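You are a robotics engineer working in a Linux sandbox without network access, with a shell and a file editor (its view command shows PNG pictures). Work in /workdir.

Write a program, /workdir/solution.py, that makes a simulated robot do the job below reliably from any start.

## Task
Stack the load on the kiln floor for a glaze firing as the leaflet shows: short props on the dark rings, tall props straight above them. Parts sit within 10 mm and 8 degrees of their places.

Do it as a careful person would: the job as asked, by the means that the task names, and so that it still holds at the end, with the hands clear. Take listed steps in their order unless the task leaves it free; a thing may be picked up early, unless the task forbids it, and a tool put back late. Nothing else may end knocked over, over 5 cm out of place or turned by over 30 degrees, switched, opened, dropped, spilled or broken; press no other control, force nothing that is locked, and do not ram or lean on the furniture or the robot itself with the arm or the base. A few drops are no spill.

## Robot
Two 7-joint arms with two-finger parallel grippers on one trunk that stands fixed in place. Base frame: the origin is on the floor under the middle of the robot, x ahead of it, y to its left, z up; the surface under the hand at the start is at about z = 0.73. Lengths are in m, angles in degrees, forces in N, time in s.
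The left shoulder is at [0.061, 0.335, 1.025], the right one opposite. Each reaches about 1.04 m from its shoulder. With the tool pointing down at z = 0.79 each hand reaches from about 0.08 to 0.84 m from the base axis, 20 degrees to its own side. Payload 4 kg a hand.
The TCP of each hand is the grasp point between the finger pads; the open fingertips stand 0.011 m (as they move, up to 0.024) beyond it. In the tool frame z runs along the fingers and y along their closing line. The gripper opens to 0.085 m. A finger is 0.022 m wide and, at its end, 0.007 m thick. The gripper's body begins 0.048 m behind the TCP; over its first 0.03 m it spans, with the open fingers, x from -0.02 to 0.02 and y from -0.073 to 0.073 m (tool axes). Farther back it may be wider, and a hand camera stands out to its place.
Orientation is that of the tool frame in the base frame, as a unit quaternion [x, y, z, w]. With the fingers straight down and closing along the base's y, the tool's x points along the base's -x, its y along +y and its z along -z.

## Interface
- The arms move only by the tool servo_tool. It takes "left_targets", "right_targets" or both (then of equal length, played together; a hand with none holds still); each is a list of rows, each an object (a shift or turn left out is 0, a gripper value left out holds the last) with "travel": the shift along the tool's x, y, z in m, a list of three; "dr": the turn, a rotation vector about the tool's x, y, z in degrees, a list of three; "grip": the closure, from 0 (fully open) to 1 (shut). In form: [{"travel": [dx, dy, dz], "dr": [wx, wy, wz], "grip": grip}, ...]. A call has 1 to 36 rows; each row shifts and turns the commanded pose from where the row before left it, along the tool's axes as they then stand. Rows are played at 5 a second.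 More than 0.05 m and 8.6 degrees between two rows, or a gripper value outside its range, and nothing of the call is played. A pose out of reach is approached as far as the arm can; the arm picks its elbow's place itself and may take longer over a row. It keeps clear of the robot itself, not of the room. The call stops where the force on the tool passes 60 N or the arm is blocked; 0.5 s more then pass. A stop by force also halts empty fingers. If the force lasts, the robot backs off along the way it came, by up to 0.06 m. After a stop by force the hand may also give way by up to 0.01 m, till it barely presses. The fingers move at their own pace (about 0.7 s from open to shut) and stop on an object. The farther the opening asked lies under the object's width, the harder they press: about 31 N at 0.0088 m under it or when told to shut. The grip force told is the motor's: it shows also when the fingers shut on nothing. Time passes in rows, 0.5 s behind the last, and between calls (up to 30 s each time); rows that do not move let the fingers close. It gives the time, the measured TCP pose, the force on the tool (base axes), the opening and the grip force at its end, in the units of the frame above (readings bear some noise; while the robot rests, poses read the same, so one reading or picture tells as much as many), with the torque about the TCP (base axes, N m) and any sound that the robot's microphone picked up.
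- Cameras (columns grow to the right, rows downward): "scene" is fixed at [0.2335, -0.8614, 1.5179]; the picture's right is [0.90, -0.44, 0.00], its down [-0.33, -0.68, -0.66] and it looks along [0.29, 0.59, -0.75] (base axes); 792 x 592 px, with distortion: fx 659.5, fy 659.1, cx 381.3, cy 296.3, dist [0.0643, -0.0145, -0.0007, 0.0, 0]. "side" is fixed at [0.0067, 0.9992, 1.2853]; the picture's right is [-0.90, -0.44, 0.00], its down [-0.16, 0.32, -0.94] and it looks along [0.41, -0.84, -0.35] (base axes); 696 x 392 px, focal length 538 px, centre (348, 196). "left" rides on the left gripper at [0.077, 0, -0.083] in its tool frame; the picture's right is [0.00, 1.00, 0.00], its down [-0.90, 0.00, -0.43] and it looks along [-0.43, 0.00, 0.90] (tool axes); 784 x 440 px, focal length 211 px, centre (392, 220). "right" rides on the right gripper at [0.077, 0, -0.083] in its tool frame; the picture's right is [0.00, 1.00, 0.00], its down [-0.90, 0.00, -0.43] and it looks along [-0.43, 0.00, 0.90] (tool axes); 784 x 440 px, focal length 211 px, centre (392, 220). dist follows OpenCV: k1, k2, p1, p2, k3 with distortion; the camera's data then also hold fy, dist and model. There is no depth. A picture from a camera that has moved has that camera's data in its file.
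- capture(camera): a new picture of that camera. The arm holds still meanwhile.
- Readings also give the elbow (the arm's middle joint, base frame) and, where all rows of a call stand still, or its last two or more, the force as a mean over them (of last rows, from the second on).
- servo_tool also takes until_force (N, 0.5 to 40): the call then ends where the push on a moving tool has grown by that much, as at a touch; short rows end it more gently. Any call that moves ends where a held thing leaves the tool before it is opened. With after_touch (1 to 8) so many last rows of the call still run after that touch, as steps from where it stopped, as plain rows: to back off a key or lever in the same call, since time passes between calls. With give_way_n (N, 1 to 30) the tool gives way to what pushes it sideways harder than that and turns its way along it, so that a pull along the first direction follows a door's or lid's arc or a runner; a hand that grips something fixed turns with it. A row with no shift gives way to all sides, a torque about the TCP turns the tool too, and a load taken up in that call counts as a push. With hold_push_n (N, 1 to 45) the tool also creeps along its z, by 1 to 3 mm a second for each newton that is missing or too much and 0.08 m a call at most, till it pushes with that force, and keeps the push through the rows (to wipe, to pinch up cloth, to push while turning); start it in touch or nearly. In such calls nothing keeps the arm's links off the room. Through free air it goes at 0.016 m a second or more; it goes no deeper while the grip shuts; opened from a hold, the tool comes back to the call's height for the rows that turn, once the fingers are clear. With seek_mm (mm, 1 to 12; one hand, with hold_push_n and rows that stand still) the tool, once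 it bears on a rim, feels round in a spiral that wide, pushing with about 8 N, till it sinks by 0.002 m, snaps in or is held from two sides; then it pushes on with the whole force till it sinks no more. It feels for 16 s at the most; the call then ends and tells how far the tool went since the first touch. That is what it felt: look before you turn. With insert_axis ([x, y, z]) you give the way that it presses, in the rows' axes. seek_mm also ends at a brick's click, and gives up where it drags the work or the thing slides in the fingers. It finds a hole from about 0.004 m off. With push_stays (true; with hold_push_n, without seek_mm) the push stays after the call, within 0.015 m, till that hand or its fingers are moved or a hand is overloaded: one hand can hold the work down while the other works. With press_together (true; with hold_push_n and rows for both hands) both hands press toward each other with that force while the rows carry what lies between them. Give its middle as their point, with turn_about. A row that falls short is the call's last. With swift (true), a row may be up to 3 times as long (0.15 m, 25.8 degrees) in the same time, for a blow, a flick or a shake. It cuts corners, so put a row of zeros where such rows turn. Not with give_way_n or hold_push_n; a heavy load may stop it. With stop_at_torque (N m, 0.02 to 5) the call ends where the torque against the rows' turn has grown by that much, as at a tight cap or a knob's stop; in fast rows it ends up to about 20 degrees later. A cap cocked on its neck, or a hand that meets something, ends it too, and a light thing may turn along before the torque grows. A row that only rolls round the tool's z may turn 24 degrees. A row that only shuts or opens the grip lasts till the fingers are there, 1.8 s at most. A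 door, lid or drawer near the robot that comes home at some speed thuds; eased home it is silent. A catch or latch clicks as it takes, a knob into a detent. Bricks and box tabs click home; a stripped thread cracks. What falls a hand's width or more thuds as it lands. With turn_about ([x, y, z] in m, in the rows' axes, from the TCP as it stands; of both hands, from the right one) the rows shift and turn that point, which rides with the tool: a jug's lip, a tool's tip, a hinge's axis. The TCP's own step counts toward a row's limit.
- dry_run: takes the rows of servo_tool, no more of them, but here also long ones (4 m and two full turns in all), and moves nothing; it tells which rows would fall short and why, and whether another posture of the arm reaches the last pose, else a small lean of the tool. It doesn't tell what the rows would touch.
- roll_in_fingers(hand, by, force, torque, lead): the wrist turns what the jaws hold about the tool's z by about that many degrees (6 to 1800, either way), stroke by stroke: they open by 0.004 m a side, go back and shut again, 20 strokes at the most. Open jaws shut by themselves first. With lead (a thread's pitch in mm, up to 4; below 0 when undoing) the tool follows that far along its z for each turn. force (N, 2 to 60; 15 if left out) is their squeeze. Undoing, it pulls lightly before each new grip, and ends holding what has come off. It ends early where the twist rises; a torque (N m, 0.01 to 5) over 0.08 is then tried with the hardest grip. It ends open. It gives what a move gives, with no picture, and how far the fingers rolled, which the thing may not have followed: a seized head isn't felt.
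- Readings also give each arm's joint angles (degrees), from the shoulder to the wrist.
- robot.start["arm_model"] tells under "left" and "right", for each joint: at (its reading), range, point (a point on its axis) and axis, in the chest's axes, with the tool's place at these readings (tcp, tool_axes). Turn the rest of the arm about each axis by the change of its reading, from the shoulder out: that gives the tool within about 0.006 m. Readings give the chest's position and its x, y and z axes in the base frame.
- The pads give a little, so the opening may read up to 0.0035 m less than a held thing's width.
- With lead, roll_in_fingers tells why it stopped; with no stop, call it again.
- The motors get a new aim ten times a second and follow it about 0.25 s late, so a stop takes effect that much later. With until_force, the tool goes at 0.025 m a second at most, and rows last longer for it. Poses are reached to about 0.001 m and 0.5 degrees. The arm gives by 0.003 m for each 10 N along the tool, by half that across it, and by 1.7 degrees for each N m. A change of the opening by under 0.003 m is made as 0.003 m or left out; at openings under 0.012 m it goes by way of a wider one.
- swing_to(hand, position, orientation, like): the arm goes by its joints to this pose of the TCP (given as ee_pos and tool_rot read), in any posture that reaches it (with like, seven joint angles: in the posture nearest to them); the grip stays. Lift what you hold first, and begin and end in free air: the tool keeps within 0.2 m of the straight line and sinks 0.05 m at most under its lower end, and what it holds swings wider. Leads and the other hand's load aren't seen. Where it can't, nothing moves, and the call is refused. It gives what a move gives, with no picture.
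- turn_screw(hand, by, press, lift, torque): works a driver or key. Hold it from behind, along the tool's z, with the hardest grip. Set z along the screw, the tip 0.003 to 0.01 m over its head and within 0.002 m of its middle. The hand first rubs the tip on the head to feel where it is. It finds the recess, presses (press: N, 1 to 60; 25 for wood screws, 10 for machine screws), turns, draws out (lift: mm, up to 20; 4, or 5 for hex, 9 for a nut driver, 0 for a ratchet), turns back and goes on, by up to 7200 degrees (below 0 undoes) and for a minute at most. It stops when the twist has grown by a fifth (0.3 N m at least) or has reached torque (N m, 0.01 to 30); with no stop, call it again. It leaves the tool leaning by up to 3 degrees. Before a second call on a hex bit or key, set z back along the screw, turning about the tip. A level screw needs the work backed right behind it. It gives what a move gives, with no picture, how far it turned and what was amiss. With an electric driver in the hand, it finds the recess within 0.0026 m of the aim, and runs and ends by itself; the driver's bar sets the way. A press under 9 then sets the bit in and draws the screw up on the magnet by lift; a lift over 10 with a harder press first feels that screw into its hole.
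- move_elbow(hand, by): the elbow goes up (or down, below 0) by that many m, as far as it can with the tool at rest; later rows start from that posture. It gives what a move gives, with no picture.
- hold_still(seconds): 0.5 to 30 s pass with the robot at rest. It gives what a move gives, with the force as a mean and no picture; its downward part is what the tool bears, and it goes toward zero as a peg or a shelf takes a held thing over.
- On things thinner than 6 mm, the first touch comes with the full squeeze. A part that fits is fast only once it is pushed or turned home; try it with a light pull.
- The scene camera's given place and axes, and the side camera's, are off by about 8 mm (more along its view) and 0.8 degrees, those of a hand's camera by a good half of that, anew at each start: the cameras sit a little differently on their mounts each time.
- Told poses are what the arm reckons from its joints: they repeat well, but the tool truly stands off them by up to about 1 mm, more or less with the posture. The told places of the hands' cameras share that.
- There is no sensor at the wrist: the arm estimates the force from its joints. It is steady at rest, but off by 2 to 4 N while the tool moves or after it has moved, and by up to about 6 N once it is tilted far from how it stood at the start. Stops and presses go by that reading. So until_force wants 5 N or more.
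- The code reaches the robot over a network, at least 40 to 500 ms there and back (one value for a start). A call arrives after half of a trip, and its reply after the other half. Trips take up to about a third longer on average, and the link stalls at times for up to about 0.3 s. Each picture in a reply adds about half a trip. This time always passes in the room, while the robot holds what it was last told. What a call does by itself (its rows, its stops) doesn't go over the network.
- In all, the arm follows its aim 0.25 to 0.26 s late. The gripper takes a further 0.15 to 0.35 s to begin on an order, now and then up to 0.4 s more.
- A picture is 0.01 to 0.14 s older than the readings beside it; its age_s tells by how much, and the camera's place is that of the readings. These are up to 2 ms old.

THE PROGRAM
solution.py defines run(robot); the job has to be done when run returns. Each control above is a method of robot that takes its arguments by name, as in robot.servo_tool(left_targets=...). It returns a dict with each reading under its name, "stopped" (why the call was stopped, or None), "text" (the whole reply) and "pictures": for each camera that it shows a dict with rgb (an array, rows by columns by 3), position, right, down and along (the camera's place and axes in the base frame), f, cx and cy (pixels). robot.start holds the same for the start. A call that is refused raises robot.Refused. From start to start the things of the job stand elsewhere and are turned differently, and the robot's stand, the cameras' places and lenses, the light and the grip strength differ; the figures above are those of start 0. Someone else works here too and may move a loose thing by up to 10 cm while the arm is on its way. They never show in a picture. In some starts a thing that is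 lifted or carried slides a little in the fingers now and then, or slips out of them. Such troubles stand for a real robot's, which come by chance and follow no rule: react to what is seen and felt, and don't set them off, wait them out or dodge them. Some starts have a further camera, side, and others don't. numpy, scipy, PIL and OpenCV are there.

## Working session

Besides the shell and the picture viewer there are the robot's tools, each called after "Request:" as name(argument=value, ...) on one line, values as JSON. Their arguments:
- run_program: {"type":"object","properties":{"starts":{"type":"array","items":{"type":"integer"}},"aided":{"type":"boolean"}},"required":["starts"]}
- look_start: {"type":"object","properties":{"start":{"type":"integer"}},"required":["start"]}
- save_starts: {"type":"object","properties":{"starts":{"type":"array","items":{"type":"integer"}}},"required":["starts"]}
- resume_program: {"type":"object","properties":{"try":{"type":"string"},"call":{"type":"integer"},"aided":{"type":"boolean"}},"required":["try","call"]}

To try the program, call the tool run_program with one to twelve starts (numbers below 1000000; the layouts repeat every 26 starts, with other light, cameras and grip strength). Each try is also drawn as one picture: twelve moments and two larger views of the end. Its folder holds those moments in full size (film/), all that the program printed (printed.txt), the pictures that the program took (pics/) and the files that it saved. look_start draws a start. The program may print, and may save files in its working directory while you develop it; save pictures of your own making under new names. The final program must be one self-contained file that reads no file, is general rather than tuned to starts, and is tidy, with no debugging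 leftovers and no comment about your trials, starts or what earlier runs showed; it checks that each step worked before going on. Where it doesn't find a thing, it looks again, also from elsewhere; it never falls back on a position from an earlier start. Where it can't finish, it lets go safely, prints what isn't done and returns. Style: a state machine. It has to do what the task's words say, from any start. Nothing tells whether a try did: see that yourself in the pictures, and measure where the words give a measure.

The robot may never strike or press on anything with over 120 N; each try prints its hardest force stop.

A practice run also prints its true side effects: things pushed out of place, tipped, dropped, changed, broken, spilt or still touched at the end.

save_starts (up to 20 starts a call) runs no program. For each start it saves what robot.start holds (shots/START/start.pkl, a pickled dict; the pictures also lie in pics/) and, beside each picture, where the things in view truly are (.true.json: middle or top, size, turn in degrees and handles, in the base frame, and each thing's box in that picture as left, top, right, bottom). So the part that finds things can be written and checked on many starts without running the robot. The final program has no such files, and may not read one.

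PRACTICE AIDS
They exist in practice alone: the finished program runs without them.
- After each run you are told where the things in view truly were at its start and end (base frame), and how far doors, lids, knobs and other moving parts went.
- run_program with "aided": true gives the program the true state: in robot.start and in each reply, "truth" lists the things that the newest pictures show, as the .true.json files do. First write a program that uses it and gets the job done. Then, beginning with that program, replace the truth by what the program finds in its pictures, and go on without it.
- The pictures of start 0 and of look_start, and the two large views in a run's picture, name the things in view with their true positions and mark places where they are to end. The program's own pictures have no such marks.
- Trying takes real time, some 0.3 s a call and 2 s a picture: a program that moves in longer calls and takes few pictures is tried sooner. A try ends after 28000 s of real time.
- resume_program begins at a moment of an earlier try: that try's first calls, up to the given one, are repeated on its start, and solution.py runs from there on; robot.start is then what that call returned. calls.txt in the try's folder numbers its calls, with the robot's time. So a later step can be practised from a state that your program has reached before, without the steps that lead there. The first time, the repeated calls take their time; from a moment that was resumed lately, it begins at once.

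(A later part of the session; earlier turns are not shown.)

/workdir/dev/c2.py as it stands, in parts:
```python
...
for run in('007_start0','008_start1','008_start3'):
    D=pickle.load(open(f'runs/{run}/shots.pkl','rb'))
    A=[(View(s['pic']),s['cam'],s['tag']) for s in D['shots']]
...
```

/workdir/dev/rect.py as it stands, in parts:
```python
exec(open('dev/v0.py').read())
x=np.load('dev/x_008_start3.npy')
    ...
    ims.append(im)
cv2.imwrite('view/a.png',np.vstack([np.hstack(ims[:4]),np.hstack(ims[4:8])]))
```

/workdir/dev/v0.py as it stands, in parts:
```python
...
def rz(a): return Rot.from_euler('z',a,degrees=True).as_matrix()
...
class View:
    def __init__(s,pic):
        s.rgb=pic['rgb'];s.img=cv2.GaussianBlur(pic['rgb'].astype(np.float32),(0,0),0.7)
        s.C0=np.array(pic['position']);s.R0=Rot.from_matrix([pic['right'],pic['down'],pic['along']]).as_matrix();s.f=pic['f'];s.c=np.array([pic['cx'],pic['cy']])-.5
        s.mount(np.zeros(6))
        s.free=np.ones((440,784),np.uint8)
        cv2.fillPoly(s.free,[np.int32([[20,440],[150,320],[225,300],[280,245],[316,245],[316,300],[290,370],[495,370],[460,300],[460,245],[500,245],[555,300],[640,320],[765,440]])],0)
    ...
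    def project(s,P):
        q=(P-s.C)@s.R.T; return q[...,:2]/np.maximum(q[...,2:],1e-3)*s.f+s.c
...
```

Request:
run_program(starts=[2,4,6,8,9,11,13,15,16,20], aided=true)

```text
start 2: the program ran to its end; ended at 126 s after 62 calls; force stops 0; side effects: none; picture: runs/012_start2/film.png
truly, at the start (base frame, m): kiln floor middle [0.563, -0.05, 0.761], turned -90.0 degrees; short kiln prop middle [0.396, 0.343, 0.76], turned 15.0 degrees; short kiln prop middle [0.566, 0.324, 0.76], turned -154.0 degrees; short kiln prop middle [0.4, 0.19, 0.76], turned -90.0 degrees; vented kiln batt middle [0.605, 0.205, 0.751], turned -90.0 degrees; tall kiln prop middle [0.388, -0.281, 0.77], turned 106.0 degrees; tall kiln prop middle [0.4, -0.437, 0.77], turned 52.0 degrees; tall kiln prop middle [0.499, -0.47, 0.761], turned -25.0 degrees; vented kiln batt middle [0.605, -0.305, 0.751], turned -90.0 degrees; salt dish middle [0.476, 0.359, 0.749], turned -128.0 degrees; small tumbler middle [0.578, -0.434, 0.764], turned -9.0 degrees; salt dish middle [0.471, 0.253, 0.752], turned -59.0 degrees; small tumbler middle [0.48, -0.33, 0.764], turned -90.0 degrees; cone pack middle [0.383, 0.094, 0.756], turned 0.0 degrees; egg cup middle [0.48, -0.255, 0.76], turned -90.0 degrees; little jar middle [0.48, 0.14, 0.76], turned -90.0 degrees
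truly, at the end (base frame, m): kiln floor middle [0.563, -0.05, 0.761], turned -90.0 degrees; short kiln prop middle [0.396, 0.343, 0.76], turned 15.0 degrees; short kiln prop middle [0.566, 0.324, 0.76], turned -154.0 degrees; short kiln prop middle [0.4, 0.19, 0.76], turned -90.0 degrees; vented kiln batt middle [0.605, 0.205, 0.751], turned -90.0 degrees; tall kiln prop middle [0.388, -0.281, 0.77], turned 106.0 degrees; tall kiln prop middle [0.4, -0.437, 0.77], turned 52.0 degrees; tall kiln prop middle [0.499, -0.47, 0.761], turned -25.0 degrees; vented kiln batt middle [0.605, -0.305, 0.751], turned -90.0 degrees; salt dish middle [0.476, 0.359, 0.749], turned -128.0 degrees; small tumbler middle [0.578, -0.434, 0.764], turned -9.0 degrees; salt dish middle [0.471, 0.253, 0.752], turned -59.0 degrees; small tumbler middle [0.48, -0.33, 0.764], turned -90.0 degrees; cone pack middle [0.383, 0.094, 0.756], turned 0.0 degrees; egg cup middle [0.48, -0.255, 0.76], turned -90.0 degrees; little jar middle [0.48, 0.14, 0.76], turned -90.0 degrees

start 4: the program ran to its end; ended at 166 s after 72 calls; force stops 0; side effects: none; picture: runs/012_start4/film.png
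truly, at the start (base frame, m): kiln floor middle [0.413, -0.05, 0.761], turned -90.0 degrees; short kiln prop middle [0.229, 0.315, 0.76], turned -104.0 degrees; short kiln prop middle [0.24, 0.265, 0.76], turned 42.0 degrees; short kiln prop middle [0.25, 0.19, 0.76], turned -90.0 degrees; vented kiln batt middle [0.455, 0.205, 0.751], turned -90.0 degrees; tall kiln prop middle [0.353, -0.318, 0.77], turned -115.0 degrees; tall kiln prop middle [0.258, -0.448, 0.77], turned 62.0 degrees; tall kiln prop middle [0.264, -0.348, 0.77], turned -123.0 degrees; vented kiln batt middle [0.455, -0.305, 0.751], turned -90.0 degrees; salt dish middle [0.389, 0.359, 0.749], turned -15.0 degrees; small tumbler middle [0.362, -0.502, 0.749], turned 4.0 degrees; salt dish middle [0.329, 0.242, 0.752], turned 72.0 degrees; small tumbler middle [0.405, -0.494, 0.749], turned 173.0 degrees; cone pack middle [0.238, 0.112, 0.756], turned -47.0 degrees; egg cup middle [0.24, -0.287, 0.76], turned -151.0 degrees; little jar middle [0.33, 0.14, 0.76], turned -90.0 degrees
truly, at the end (base frame, m): kiln floor middle [0.413, -0.05, 0.761], turned -90.0 degrees; short kiln prop middle [0.229, 0.315, 0.76], turned -104.0 degrees; short kiln prop middle [0.24, 0.265, 0.76], turned 42.0 degrees; short kiln prop middle [0.25, 0.19, 0.76], turned -90.0 degrees; vented kiln batt middle [0.455, 0.205, 0.751], turned -90.0 degrees; tall kiln prop middle [0.353, -0.318, 0.77], turned -115.0 degrees; tall kiln prop middle [0.258, -0.448, 0.77], turned 62.0 degrees; tall kiln prop middle [0.264, -0.348, 0.77], turned -123.0 degrees; vented kiln batt middle [0.455, -0.305, 0.751], turned -90.0 degrees; salt dish middle [0.389, 0.359, 0.749], turned -15.0 degrees; small tumbler middle [0.362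, -0.502, 0.749], turned 4.0 degrees; salt dish middle [0.329, 0.242, 0.752], turned 72.0 degrees; small tumbler middle [0.405, -0.494, 0.749], turned 173.0 degrees; cone pack middle [0.238, 0.112, 0.756], turned -47.0 degrees; egg cup middle [0.24, -0.287, 0.76], turned -151.0 degrees; little jar middle [0.33, 0.14, 0.76], turned -90.0 degrees

start 6: the program ran to its end; ended at 131 s after 62 calls; force stops 0; side effects: none; picture: runs/012_start6/film.png
truly, at the start (base frame, m): kiln floor middle [0.58, -0.13, 0.761], turned 96.0 degrees; short kiln prop middle [0.367, 0.279, 0.76], turned 92.0 degrees; short kiln prop middle [0.377, 0.204, 0.76], turned 10.0 degrees; short kiln prop middle [0.511, 0.018, 0.76], turned 161.0 degrees; vented kiln batt middle [0.605, 0.155, 0.751], turned -90.0 degrees; tall kiln prop middle [0.596, -0.549, 0.761], turned 70.0 degrees; tall kiln prop middle [0.531, -0.548, 0.743], turned 180.0 degrees; tall kiln prop middle [0.479, -0.447, 0.77], turned -57.0 degrees; vented kiln batt middle [0.605, -0.355, 0.751], turned -90.0 degrees; salt dish middle [0.449, 0.243, 0.752], turned 27.0 degrees; small tumbler middle [0.524, -0.624, 0.755], turned -13.0 degrees; salt dish middle [0.48, 0.175, 0.752], turned -90.0 degrees; small tumbler middle [0.403, -0.416, 0.764], turned 62.0 degrees; cone pack middle [0.392, 0.089, 0.756], turned 147.0 degrees; egg cup middle [0.469, -0.298, 0.76], turned -75.0 degrees; little jar middle [0.48, 0.09, 0.76], turned -90.0 degrees
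truly, at the end (base frame, m): kiln floor middle [0.58, -0.13, 0.761], turned 96.0 degrees; short kiln prop middle [0.367, 0.279, 0.76], turned 92.0 degrees; short kiln prop middle [0.377, 0.204, 0.76], turned 10.0 degrees; short kiln prop middle [0.511, 0.018, 0.76], turned 161.0 degrees; vented kiln batt middle [0.605, 0.155, 0.751], turned -90.0 degrees; tall kiln prop middle [0.596, -0.549, 0.761], turned 70.0 degrees; tall kiln prop middle [0.531, -0.548, 0.743], turned 180.0 degrees; tall kiln prop middle [0.479, -0.447, 0.77], turned -57.0 degrees; vented kiln batt middle [0.605, -0.355, 0.751], turned -90.0 degrees; salt dish middle [0.449, 0.243, 0.752], turned 27.0 degrees; small tumbler middle [0.524, -0.624, 0.755], turned -13.0 degrees; salt dish middle [0.48, 0.175, 0.752], turned -90.0 degrees; small tumbler middle [0.403, -0.416, 0.764], turned 62.0 degrees; cone pack middle [0.392, 0.089, 0.756], turned 147.0 degrees; egg cup middle [0.469, -0.298, 0.76], turned -75.0 degrees; little jar middle [0.48, 0.09, 0.76], turned -90.0 degrees

start 8: the program ran to its end; ended at 115 s after 62 calls; force stops 0; side effects: none; picture: runs/012_start8/film.png
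truly, at the start (base frame, m): kiln floor middle [0.563, 0.1, 0.761], turned -90.0 degrees; short kiln prop middle [0.459, 0.483, 0.76], turned 39.0 degrees; short kiln prop middle [0.377, 0.414, 0.76], turned 43.0 degrees; short kiln prop middle [0.37, 0.338, 0.76], turned -23.0 degrees; vented kiln batt middle [0.605, 0.355, 0.751], turned -90.0 degrees; tall kiln prop middle [0.484, -0.195, 0.77], turned 177.0 degrees; tall kiln prop middle [0.497, -0.077, 0.77], turned -180.0 degrees; tall kiln prop middle [0.497, -0.129, 0.77], turned -139.0 degrees; vented kiln batt middle [0.605, -0.155, 0.751], turned -90.0 degrees; salt dish middle [0.581, 0.509, 0.749], turned 108.0 degrees; small tumbler middle [0.405, -0.36, 0.755], turned -123.0 degrees; salt dish middle [0.462, 0.394, 0.752], turned -128.0 degrees; small tumbler middle [0.496, -0.393, 0.755], turned 136.0 degrees; cone pack middle [0.447, 0.314, 0.756], turned 12.0 degrees; egg cup middle [0.516, -0.284, 0.76], turned 76.0 degrees; little jar middle [0.497, 0.251, 0.76], turned -92.0 degrees
truly, at the end (base frame, m): kiln floor middle [0.563, 0.1, 0.761], turned -90.0 degrees; short kiln prop middle [0.459, 0.483, 0.76], turned 39.0 degrees; short kiln prop middle [0.377, 0.414, 0.76], turned 43.0 degrees; short kiln prop middle [0.37, 0.338, 0.76], turned -23.0 degrees; vented kiln batt middle [0.605, 0.355, 0.751], turned -90.0 degrees; tall kiln prop middle [0.484, -0.195, 0.77], turned 177.0 degrees; tall kiln prop middle [0.497, -0.077, 0.77], turned -180.0 degrees; tall kiln prop middle [0.497, -0.129, 0.77], turned -139.0 degrees; vented kiln batt middle [0.605, -0.155, 0.751], turned -90.0 degrees; salt dish middle [0.581, 0.509, 0.749], turned 108.0 degrees; small tumbler middle [0.405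, -0.36, 0.755], turned -123.0 degrees; salt dish middle [0.462, 0.394, 0.752], turned -128.0 degrees; small tumbler middle [0.496, -0.393, 0.755], turned 136.0 degrees; cone pack middle [0.447, 0.314, 0.756], turned 12.0 degrees; egg cup middle [0.516, -0.284, 0.76], turned 76.0 degrees; little jar middle [0.497, 0.251, 0.76], turned -92.0 degrees

start 9: the program ran to its end; ended at 112 s after 62 calls; force stops 0; side effects: none; picture: runs/012_start9/film.png
truly, at the start (base frame, m): kiln floor middle [0.515, -0.086, 0.761], turned 90.0 degrees; short kiln prop middle [0.308, 0.191, 0.76], turned 75.0 degrees; short kiln prop middle [0.307, 0.142, 0.76], turned 68.0 degrees; short kiln prop middle [0.35, 0.19, 0.76], turned -90.0 degrees; vented kiln batt middle [0.555, 0.205, 0.751], turned -90.0 degrees; tall kiln prop middle [0.449, -0.234, 0.77], turned 64.0 degrees; tall kiln prop middle [0.354, -0.502, 0.743], turned 178.0 degrees; tall kiln prop middle [0.362, -0.302, 0.77], turned 104.0 degrees; vented kiln batt middle [0.555, -0.305, 0.751], turned -90.0 degrees; salt dish middle [0.409, 0.312, 0.752], turned 159.0 degrees; small tumbler middle [0.436, -0.481, 0.755], turned -179.0 degrees; salt dish middle [0.444, 0.205, 0.752], turned -167.0 degrees; small tumbler middle [0.445, -0.298, 0.764], turned 95.0 degrees; cone pack middle [0.568, 0.069, 0.756], turned -105.0 degrees; egg cup middle [0.529, -0.443, 0.76], turned 54.0 degrees; little jar middle [0.437, 0.108, 0.76], turned -30.0 degrees
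truly, at the end (base frame, m): kiln floor middle [0.515, -0.086, 0.761], turned 90.0 degrees; short kiln prop middle [0.308, 0.191, 0.76], turned 75.0 degrees; short kiln prop middle [0.307, 0.142, 0.76], turned 68.0 degrees; short kiln prop middle [0.35, 0.19, 0.76], turned -90.0 degrees; vented kiln batt middle [0.555, 0.205, 0.751], turned -90.0 degrees; tall kiln prop middle [0.449, -0.234, 0.77], turned 64.0 degrees; tall kiln prop middle [0.354, -0.502, 0.743], turned 178.0 degrees; tall kiln prop middle [0.362, -0.302, 0.77], turned 104.0 degrees; vented kiln batt middle [0.555, -0.305, 0.751], turned -90.0 degrees; salt dish middle [0.409, 0.312, 0.752], turned 159.0 degrees; small tumbler middle [0.436, -0.481, 0.755], turned -179.0 degrees; salt dish middle [0.444, 0.205, 0.752], turned -167.0 degrees; small tumbler middle [0.445, -0.298, 0.764], turned 95.0 degrees; cone pack middle [0.568, 0.069, 0.756], turned -105.0 degrees; egg cup middle [0.529, -0.443, 0.76], turned 54.0 degrees; little jar middle [0.437, 0.108, 0.76], turned -30.0 degrees

start 11: the program ran to its end; ended at 151 s after 67 calls; force stops 0; side effects: none; picture: runs/012_start11/film.png
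truly, at the start (base frame, m): kiln floor middle [0.463, 0.05, 0.761], turned -90.0 degrees; short kiln prop middle [0.297, 0.363, 0.76], turned 120.0 degrees; short kiln prop middle [0.347, 0.386, 0.76], turned -69.0 degrees; short kiln prop middle [0.37, 0.288, 0.76], turned -117.0 degrees; vented kiln batt middle [0.505, 0.305, 0.751], turned -90.0 degrees; tall kiln prop middle [0.316, -0.403, 0.761], turned 124.0 degrees; tall kiln prop middle [0.319, -0.217, 0.77], turned 35.0 degrees; tall kiln prop middle [0.369, -0.401, 0.743], turned 180.0 degrees; vented kiln batt middle [0.505, -0.205, 0.751], turned -90.0 degrees; salt dish middle [0.371, 0.464, 0.748], turned 18.0 degrees; small tumbler middle [0.353, -0.298, 0.764], turned 166.0 degrees; salt dish middle [0.448, 0.427, 0.752], turned 3.0 degrees; small tumbler middle [0.503, -0.417, 0.755], turned -168.0 degrees; cone pack middle [0.3, 0.22, 0.756], turned -90.0 degrees; egg cup middle [0.38, -0.155, 0.76], turned -90.0 degrees; little jar middle [0.365, 0.219, 0.76], turned 148.0 degrees
truly, at the end (base frame, m): kiln floor middle [0.463, 0.05, 0.761], turned -90.0 degrees; short kiln prop middle [0.297, 0.363, 0.76], turned 120.0 degrees; short kiln prop middle [0.347, 0.386, 0.76], turned -69.0 degrees; short kiln prop middle [0.37, 0.288, 0.76], turned -117.0 degrees; vented kiln batt middle [0.505, 0.305, 0.751], turned -90.0 degrees; tall kiln prop middle [0.316, -0.403, 0.761], turned 124.0 degrees; tall kiln prop middle [0.319, -0.217, 0.77], turned 35.0 degrees; tall kiln prop middle [0.369, -0.401, 0.743], turned 180.0 degrees; vented kiln batt middle [0.505, -0.205, 0.751], turned -90.0 degrees; salt dish middle [0.371, 0.464, 0.748], turned 18.0 degrees; small tumbler middle [0.353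, -0.298, 0.764], turned 166.0 degrees; salt dish middle [0.448, 0.427, 0.752], turned 3.0 degrees; small tumbler middle [0.503, -0.417, 0.755], turned -168.0 degrees; cone pack middle [0.3, 0.22, 0.756], turned -90.0 degrees; egg cup middle [0.38, -0.155, 0.76], turned -90.0 degrees; little jar middle [0.365, 0.219, 0.76], turned 148.0 degrees

start 13: the program ran to its end; ended at 125 s after 67 calls; force stops 0; side effects: none; picture: runs/012_start13/film.png
truly, at the start (base frame, m): kiln floor middle [0.463, 0.05, 0.761], turned -90.0 degrees; short kiln prop middle [0.438, 0.479, 0.743], turned -180.0 degrees; short kiln prop middle [0.382, 0.449, 0.76], turned 42.0 degrees; short kiln prop middle [0.282, 0.292, 0.76], turned 176.0 degrees; vented kiln batt middle [0.505, 0.305, 0.751], turned -90.0 degrees; tall kiln prop middle [0.528, -0.392, 0.761], turned -5.0 degrees; tall kiln prop middle [0.439, -0.325, 0.77], turned -27.0 degrees; tall kiln prop middle [0.641, -0.223, 0.743], turned -94.0 degrees; vented kiln batt middle [0.505, -0.205, 0.751], turned -90.0 degrees; salt dish middle [0.318, 0.412, 0.752], turned 180.0 degrees; small tumbler middle [0.422, -0.417, 0.755], turned 3.0 degrees; salt dish middle [0.38, 0.325, 0.752], turned -90.0 degrees; small tumbler middle [0.34, -0.199, 0.764], turned 52.0 degrees; cone pack middle [0.269, -0.007, 0.756], turned -151.0 degrees; egg cup middle [0.342, -0.312, 0.76], turned -21.0 degrees; little jar middle [0.38, 0.24, 0.76], turned -90.0 degrees
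truly, at the end (base frame, m): kiln floor middle [0.463, 0.05, 0.761], turned -90.0 degrees; short kiln prop middle [0.438, 0.479, 0.743], turned -180.0 degrees; short kiln prop middle [0.382, 0.449, 0.76], turned 42.0 degrees; short kiln prop middle [0.282, 0.292, 0.76], turned 176.0 degrees; vented kiln batt middle [0.505, 0.305, 0.751], turned -90.0 degrees; tall kiln prop middle [0.528, -0.392, 0.761], turned -5.0 degrees; tall kiln prop middle [0.439, -0.325, 0.77], turned -27.0 degrees; tall kiln prop middle [0.641, -0.223, 0.743], turned -94.0 degrees; vented kiln batt middle [0.505, -0.205, 0.751], turned -90.0 degrees; salt dish middle [0.318, 0.412, 0.752], turned 180.0 degrees; small tumbler middle [0.422, -0.417, 0.755], turned 3.0 degrees; salt dish middle [0.38, 0.325, 0.752], turned -90.0 degrees; small tumbler middle [0.34, -0.199, 0.764], turned 52.0 degrees; cone pack middle [0.269, -0.007, 0.756], turned -151.0 degrees; egg cup middle [0.342, -0.312, 0.76], turned -21.0 degrees; little jar middle [0.38, 0.24, 0.76], turned -90.0 degrees

start 15: the program ran to its end; ended at 132 s after 67 calls; force stops 0; side effects: none; picture: runs/012_start15/film.png
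truly, at the start (base frame, m): kiln floor middle [0.566, 0.051, 0.761], turned -90.0 degrees; short kiln prop middle [0.371, 0.341, 0.76], turned -20.0 degrees; short kiln prop middle [0.465, 0.477, 0.743], turned -2.0 degrees; short kiln prop middle [0.586, 0.187, 0.76], turned 91.0 degrees; vented kiln batt middle [0.606, 0.307, 0.751], turned -90.0 degrees; tall kiln prop middle [0.391, -0.285, 0.77], turned 139.0 degrees; tall kiln prop middle [0.539, -0.34, 0.77], turned -89.0 degrees; tall kiln prop middle [0.578, -0.431, 0.761], turned 54.0 degrees; vented kiln batt middle [0.61, -0.203, 0.751], turned -90.0 degrees; salt dish middle [0.503, 0.46, 0.749], turned 125.0 degrees; small tumbler middle [0.597, -0.338, 0.764], turned 62.0 degrees; salt dish middle [0.36, 0.417, 0.752], turned 119.0 degrees; small tumbler middle [0.424, -0.344, 0.764], turned -70.0 degrees; cone pack middle [0.401, 0.22, 0.756], turned -90.0 degrees; egg cup middle [0.484, -0.154, 0.76], turned -90.0 degrees; little jar middle [0.481, 0.241, 0.76], turned -90.0 degrees
truly, at the end (base frame, m): kiln floor middle [0.566, 0.051, 0.761], turned -90.0 degrees; short kiln prop middle [0.371, 0.341, 0.76], turned -20.0 degrees; short kiln prop middle [0.465, 0.477, 0.743], turned -2.0 degrees; short kiln prop middle [0.586, 0.187, 0.76], turned 91.0 degrees; vented kiln batt middle [0.606, 0.307, 0.751], turned -90.0 degrees; tall kiln prop middle [0.391, -0.285, 0.77], turned 139.0 degrees; tall kiln prop middle [0.539, -0.34, 0.77], turned -89.0 degrees; tall kiln prop middle [0.578, -0.431, 0.761], turned 54.0 degrees; vented kiln batt middle [0.61, -0.203, 0.751], turned -90.0 degrees; salt dish middle [0.503, 0.46, 0.749], turned 125.0 degrees; small tumbler middle [0.597,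 -0.338, 0.764], turned 62.0 degrees; salt dish middle [0.36, 0.417, 0.752], turned 119.0 degrees; small tumbler middle [0.424, -0.344, 0.764], turned -70.0 degrees; cone pack middle [0.401, 0.22, 0.756], turned -90.0 degrees; egg cup middle [0.484, -0.154, 0.76], turned -90.0 degrees; little jar middle [0.481, 0.241, 0.76], turned -90.0 degrees

start 16: the program ran to its end; ended at 110 s after 62 calls; force stops 0; side effects: none; picture: runs/012_start16/film.png
truly, at the start (base frame, m): kiln floor middle [0.463, 0.0, 0.761], turned -90.0 degrees; short kiln prop middle [0.507, 0.381, 0.76], turned 173.0 degrees; short kiln prop middle [0.263, 0.312, 0.76], turned -8.0 degrees; short kiln prop middle [0.3, 0.24, 0.76], turned -90.0 degrees; vented kiln batt middle [0.505, 0.255, 0.751], turned -90.0 degrees; tall kiln prop middle [0.302, -0.316, 0.77], turned -152.0 degrees; tall kiln prop middle [0.374, -0.498, 0.761], turned -15.0 degrees; tall kiln prop middle [0.285, -0.256, 0.77], turned 83.0 degrees; vented kiln batt middle [0.505, -0.255, 0.751], turned -90.0 degrees; salt dish middle [0.434, 0.397, 0.752], turned -39.0 degrees; small tumbler middle [0.388, -0.204, 0.764], turned -62.0 degrees; salt dish middle [0.355, 0.282, 0.752], turned 68.0 degrees; small tumbler middle [0.561, -0.428, 0.749], turned 3.0 degrees; cone pack middle [0.315, 0.186, 0.756], turned 82.0 degrees; egg cup middle [0.455, -0.473, 0.751], turned 26.0 degrees; little jar middle [0.38, 0.19, 0.76], turned -90.0 degrees
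truly, at the end (base frame, m): kiln floor middle [0.463, 0.0, 0.761], turned -90.0 degrees; short kiln prop middle [0.507, 0.381, 0.76], turned 173.0 degrees; short kiln prop middle [0.263, 0.312, 0.76], turned -8.0 degrees; short kiln prop middle [0.3, 0.24, 0.76], turned -90.0 degrees; vented kiln batt middle [0.505, 0.255, 0.751], turned -90.0 degrees; tall kiln prop middle [0.302, -0.316, 0.77], turned -152.0 degrees; tall kiln prop middle [0.374, -0.498, 0.761], turned -15.0 degrees; tall kiln prop middle [0.285, -0.256, 0.77], turned 83.0 degrees; vented kiln batt middle [0.505, -0.255, 0.751], turned -90.0 degrees; salt dish middle [0.434, 0.397, 0.752], turned -39.0 degrees; small tumbler middle [0.388, -0.204, 0.764], turned -62.0 degrees; salt dish middle [0.355, 0.282, 0.752], turned 68.0 degrees; small tumbler middle [0.561, -0.428, 0.749], turned 3.0 degrees; cone pack middle [0.315, 0.186, 0.756], turned 82.0 degrees; egg cup middle [0.455, -0.473, 0.751], turned 26.0 degrees; little jar middle [0.38, 0.19, 0.76], turned -90.0 degrees

start 20: the program ran to its end; ended at 140 s after 67 calls; force stops 0; side effects: none; picture: runs/012_start20/film.png
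truly, at the start (base frame, m): kiln floor middle [0.516, 0.089, 0.761], turned -176.0 degrees; short kiln prop middle [0.343, 0.54, 0.743], turned 4.0 degrees; short kiln prop middle [0.35, 0.4, 0.76], turned -90.0 degrees; short kiln prop middle [0.425, 0.342, 0.76], turned -156.0 degrees; vented kiln batt middle [0.555, 0.355, 0.751], turned -90.0 degrees; tall kiln prop middle [0.388, -0.105, 0.77], turned -82.0 degrees; tall kiln prop middle [0.35, -0.2, 0.77], turned -90.0 degrees; tall kiln prop middle [0.422, -0.274, 0.77], turned 178.0 degrees; vented kiln batt middle [0.555, -0.155, 0.751], turned -90.0 degrees; salt dish middle [0.457, 0.508, 0.75], turned 131.0 degrees; small tumbler middle [0.346, -0.379, 0.755], turned -106.0 degrees; salt dish middle [0.436, 0.405, 0.752], turned 71.0 degrees; small tumbler middle [0.496, -0.373, 0.755], turned 25.0 degrees; cone pack middle [0.368, 0.279, 0.756], turned 162.0 degrees; egg cup middle [0.331, -0.11, 0.76], turned 123.0 degrees; little jar middle [0.445, 0.259, 0.76], turned 155.0 degrees
truly, at the end (base frame, m): kiln floor middle [0.516, 0.089, 0.761], turned -176.0 degrees; short kiln prop middle [0.343, 0.54, 0.743], turned 4.0 degrees; short kiln prop middle [0.35, 0.4, 0.76], turned -90.0 degrees; short kiln prop middle [0.425, 0.342, 0.76], turned -156.0 degrees; vented kiln batt middle [0.555, 0.355, 0.751], turned -90.0 degrees; tall kiln prop middle [0.388, -0.105, 0.77], turned -82.0 degrees; tall kiln prop middle [0.35, -0.2, 0.77], turned -90.0 degrees; tall kiln prop middle [0.422, -0.274, 0.77], turned 178.0 degrees; vented kiln batt middle [0.555, -0.155, 0.751], turned -90.0 degrees; salt dish middle [0.457, 0.508, 0.75], turned 131.0 degrees; small tumbler middle [0.346, -0.379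, 0.755], turned -106.0 degrees; salt dish middle [0.436, 0.405, 0.752], turned 71.0 degrees; small tumbler middle [0.496, -0.373, 0.755], turned 25.0 degrees; cone pack middle [0.368, 0.279, 0.756], turned 162.0 degrees; egg cup middle [0.331, -0.11, 0.76], turned 123.0 degrees; little jar middle [0.445, 0.259, 0.76], turned 155.0 degrees
```

```bash
cd /workdir; cat > dev/cone.py <<'E'
exec(open('dev/v0.py').read())
ims=[]
for run,name in[('012_start2','cone'),('012_start11','cone'),('012_start15','cone'),('012_start16','cone'),('012_start13','cone'),('012_start16','egg')]:
    D=pickle.load(open(f'runs/{run}/shots.pkl','rb'))
    t=[t for t in D['truth'] if name in t['name']][0];c=np.array(t['centre'])
    S=sorted(D['shots'],key=lambda s:np.linalg.norm(np.array(s['pic']['position'])-c))[:2]
    for s in S:
        v=View(s['pic']);u=np.int32(v.project(c));im=cv2.resize(v.rgb[u[1]-45:u[1]+45,u[0]-45:u[0]+45,::-1],None,fx=4,fy=4,interpolation=cv2.INTER_CUBIC)
        for ax,col in zip(rz(t['yaw']).T,[(0,0,255),(0,255,0)]):
            e=v.project(c+ax*.02)-v.project(c);cv2.arrowedLine(im,(60,60),tuple(np.int32(60+e*2)),col,2)
        cv2.putText(im,str(((v.C-c)@rz(t['yaw'])*1000).round()),(3,350),0,.6,(0,255,0),1)
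        ims.append(im)
cv2.imwrite('view/a.png',np.vstack([np.hstack(ims[i:i+4]) for i in(0,4,8)]))
E
python3 dev/cone.py
```

```text
(no output)
```

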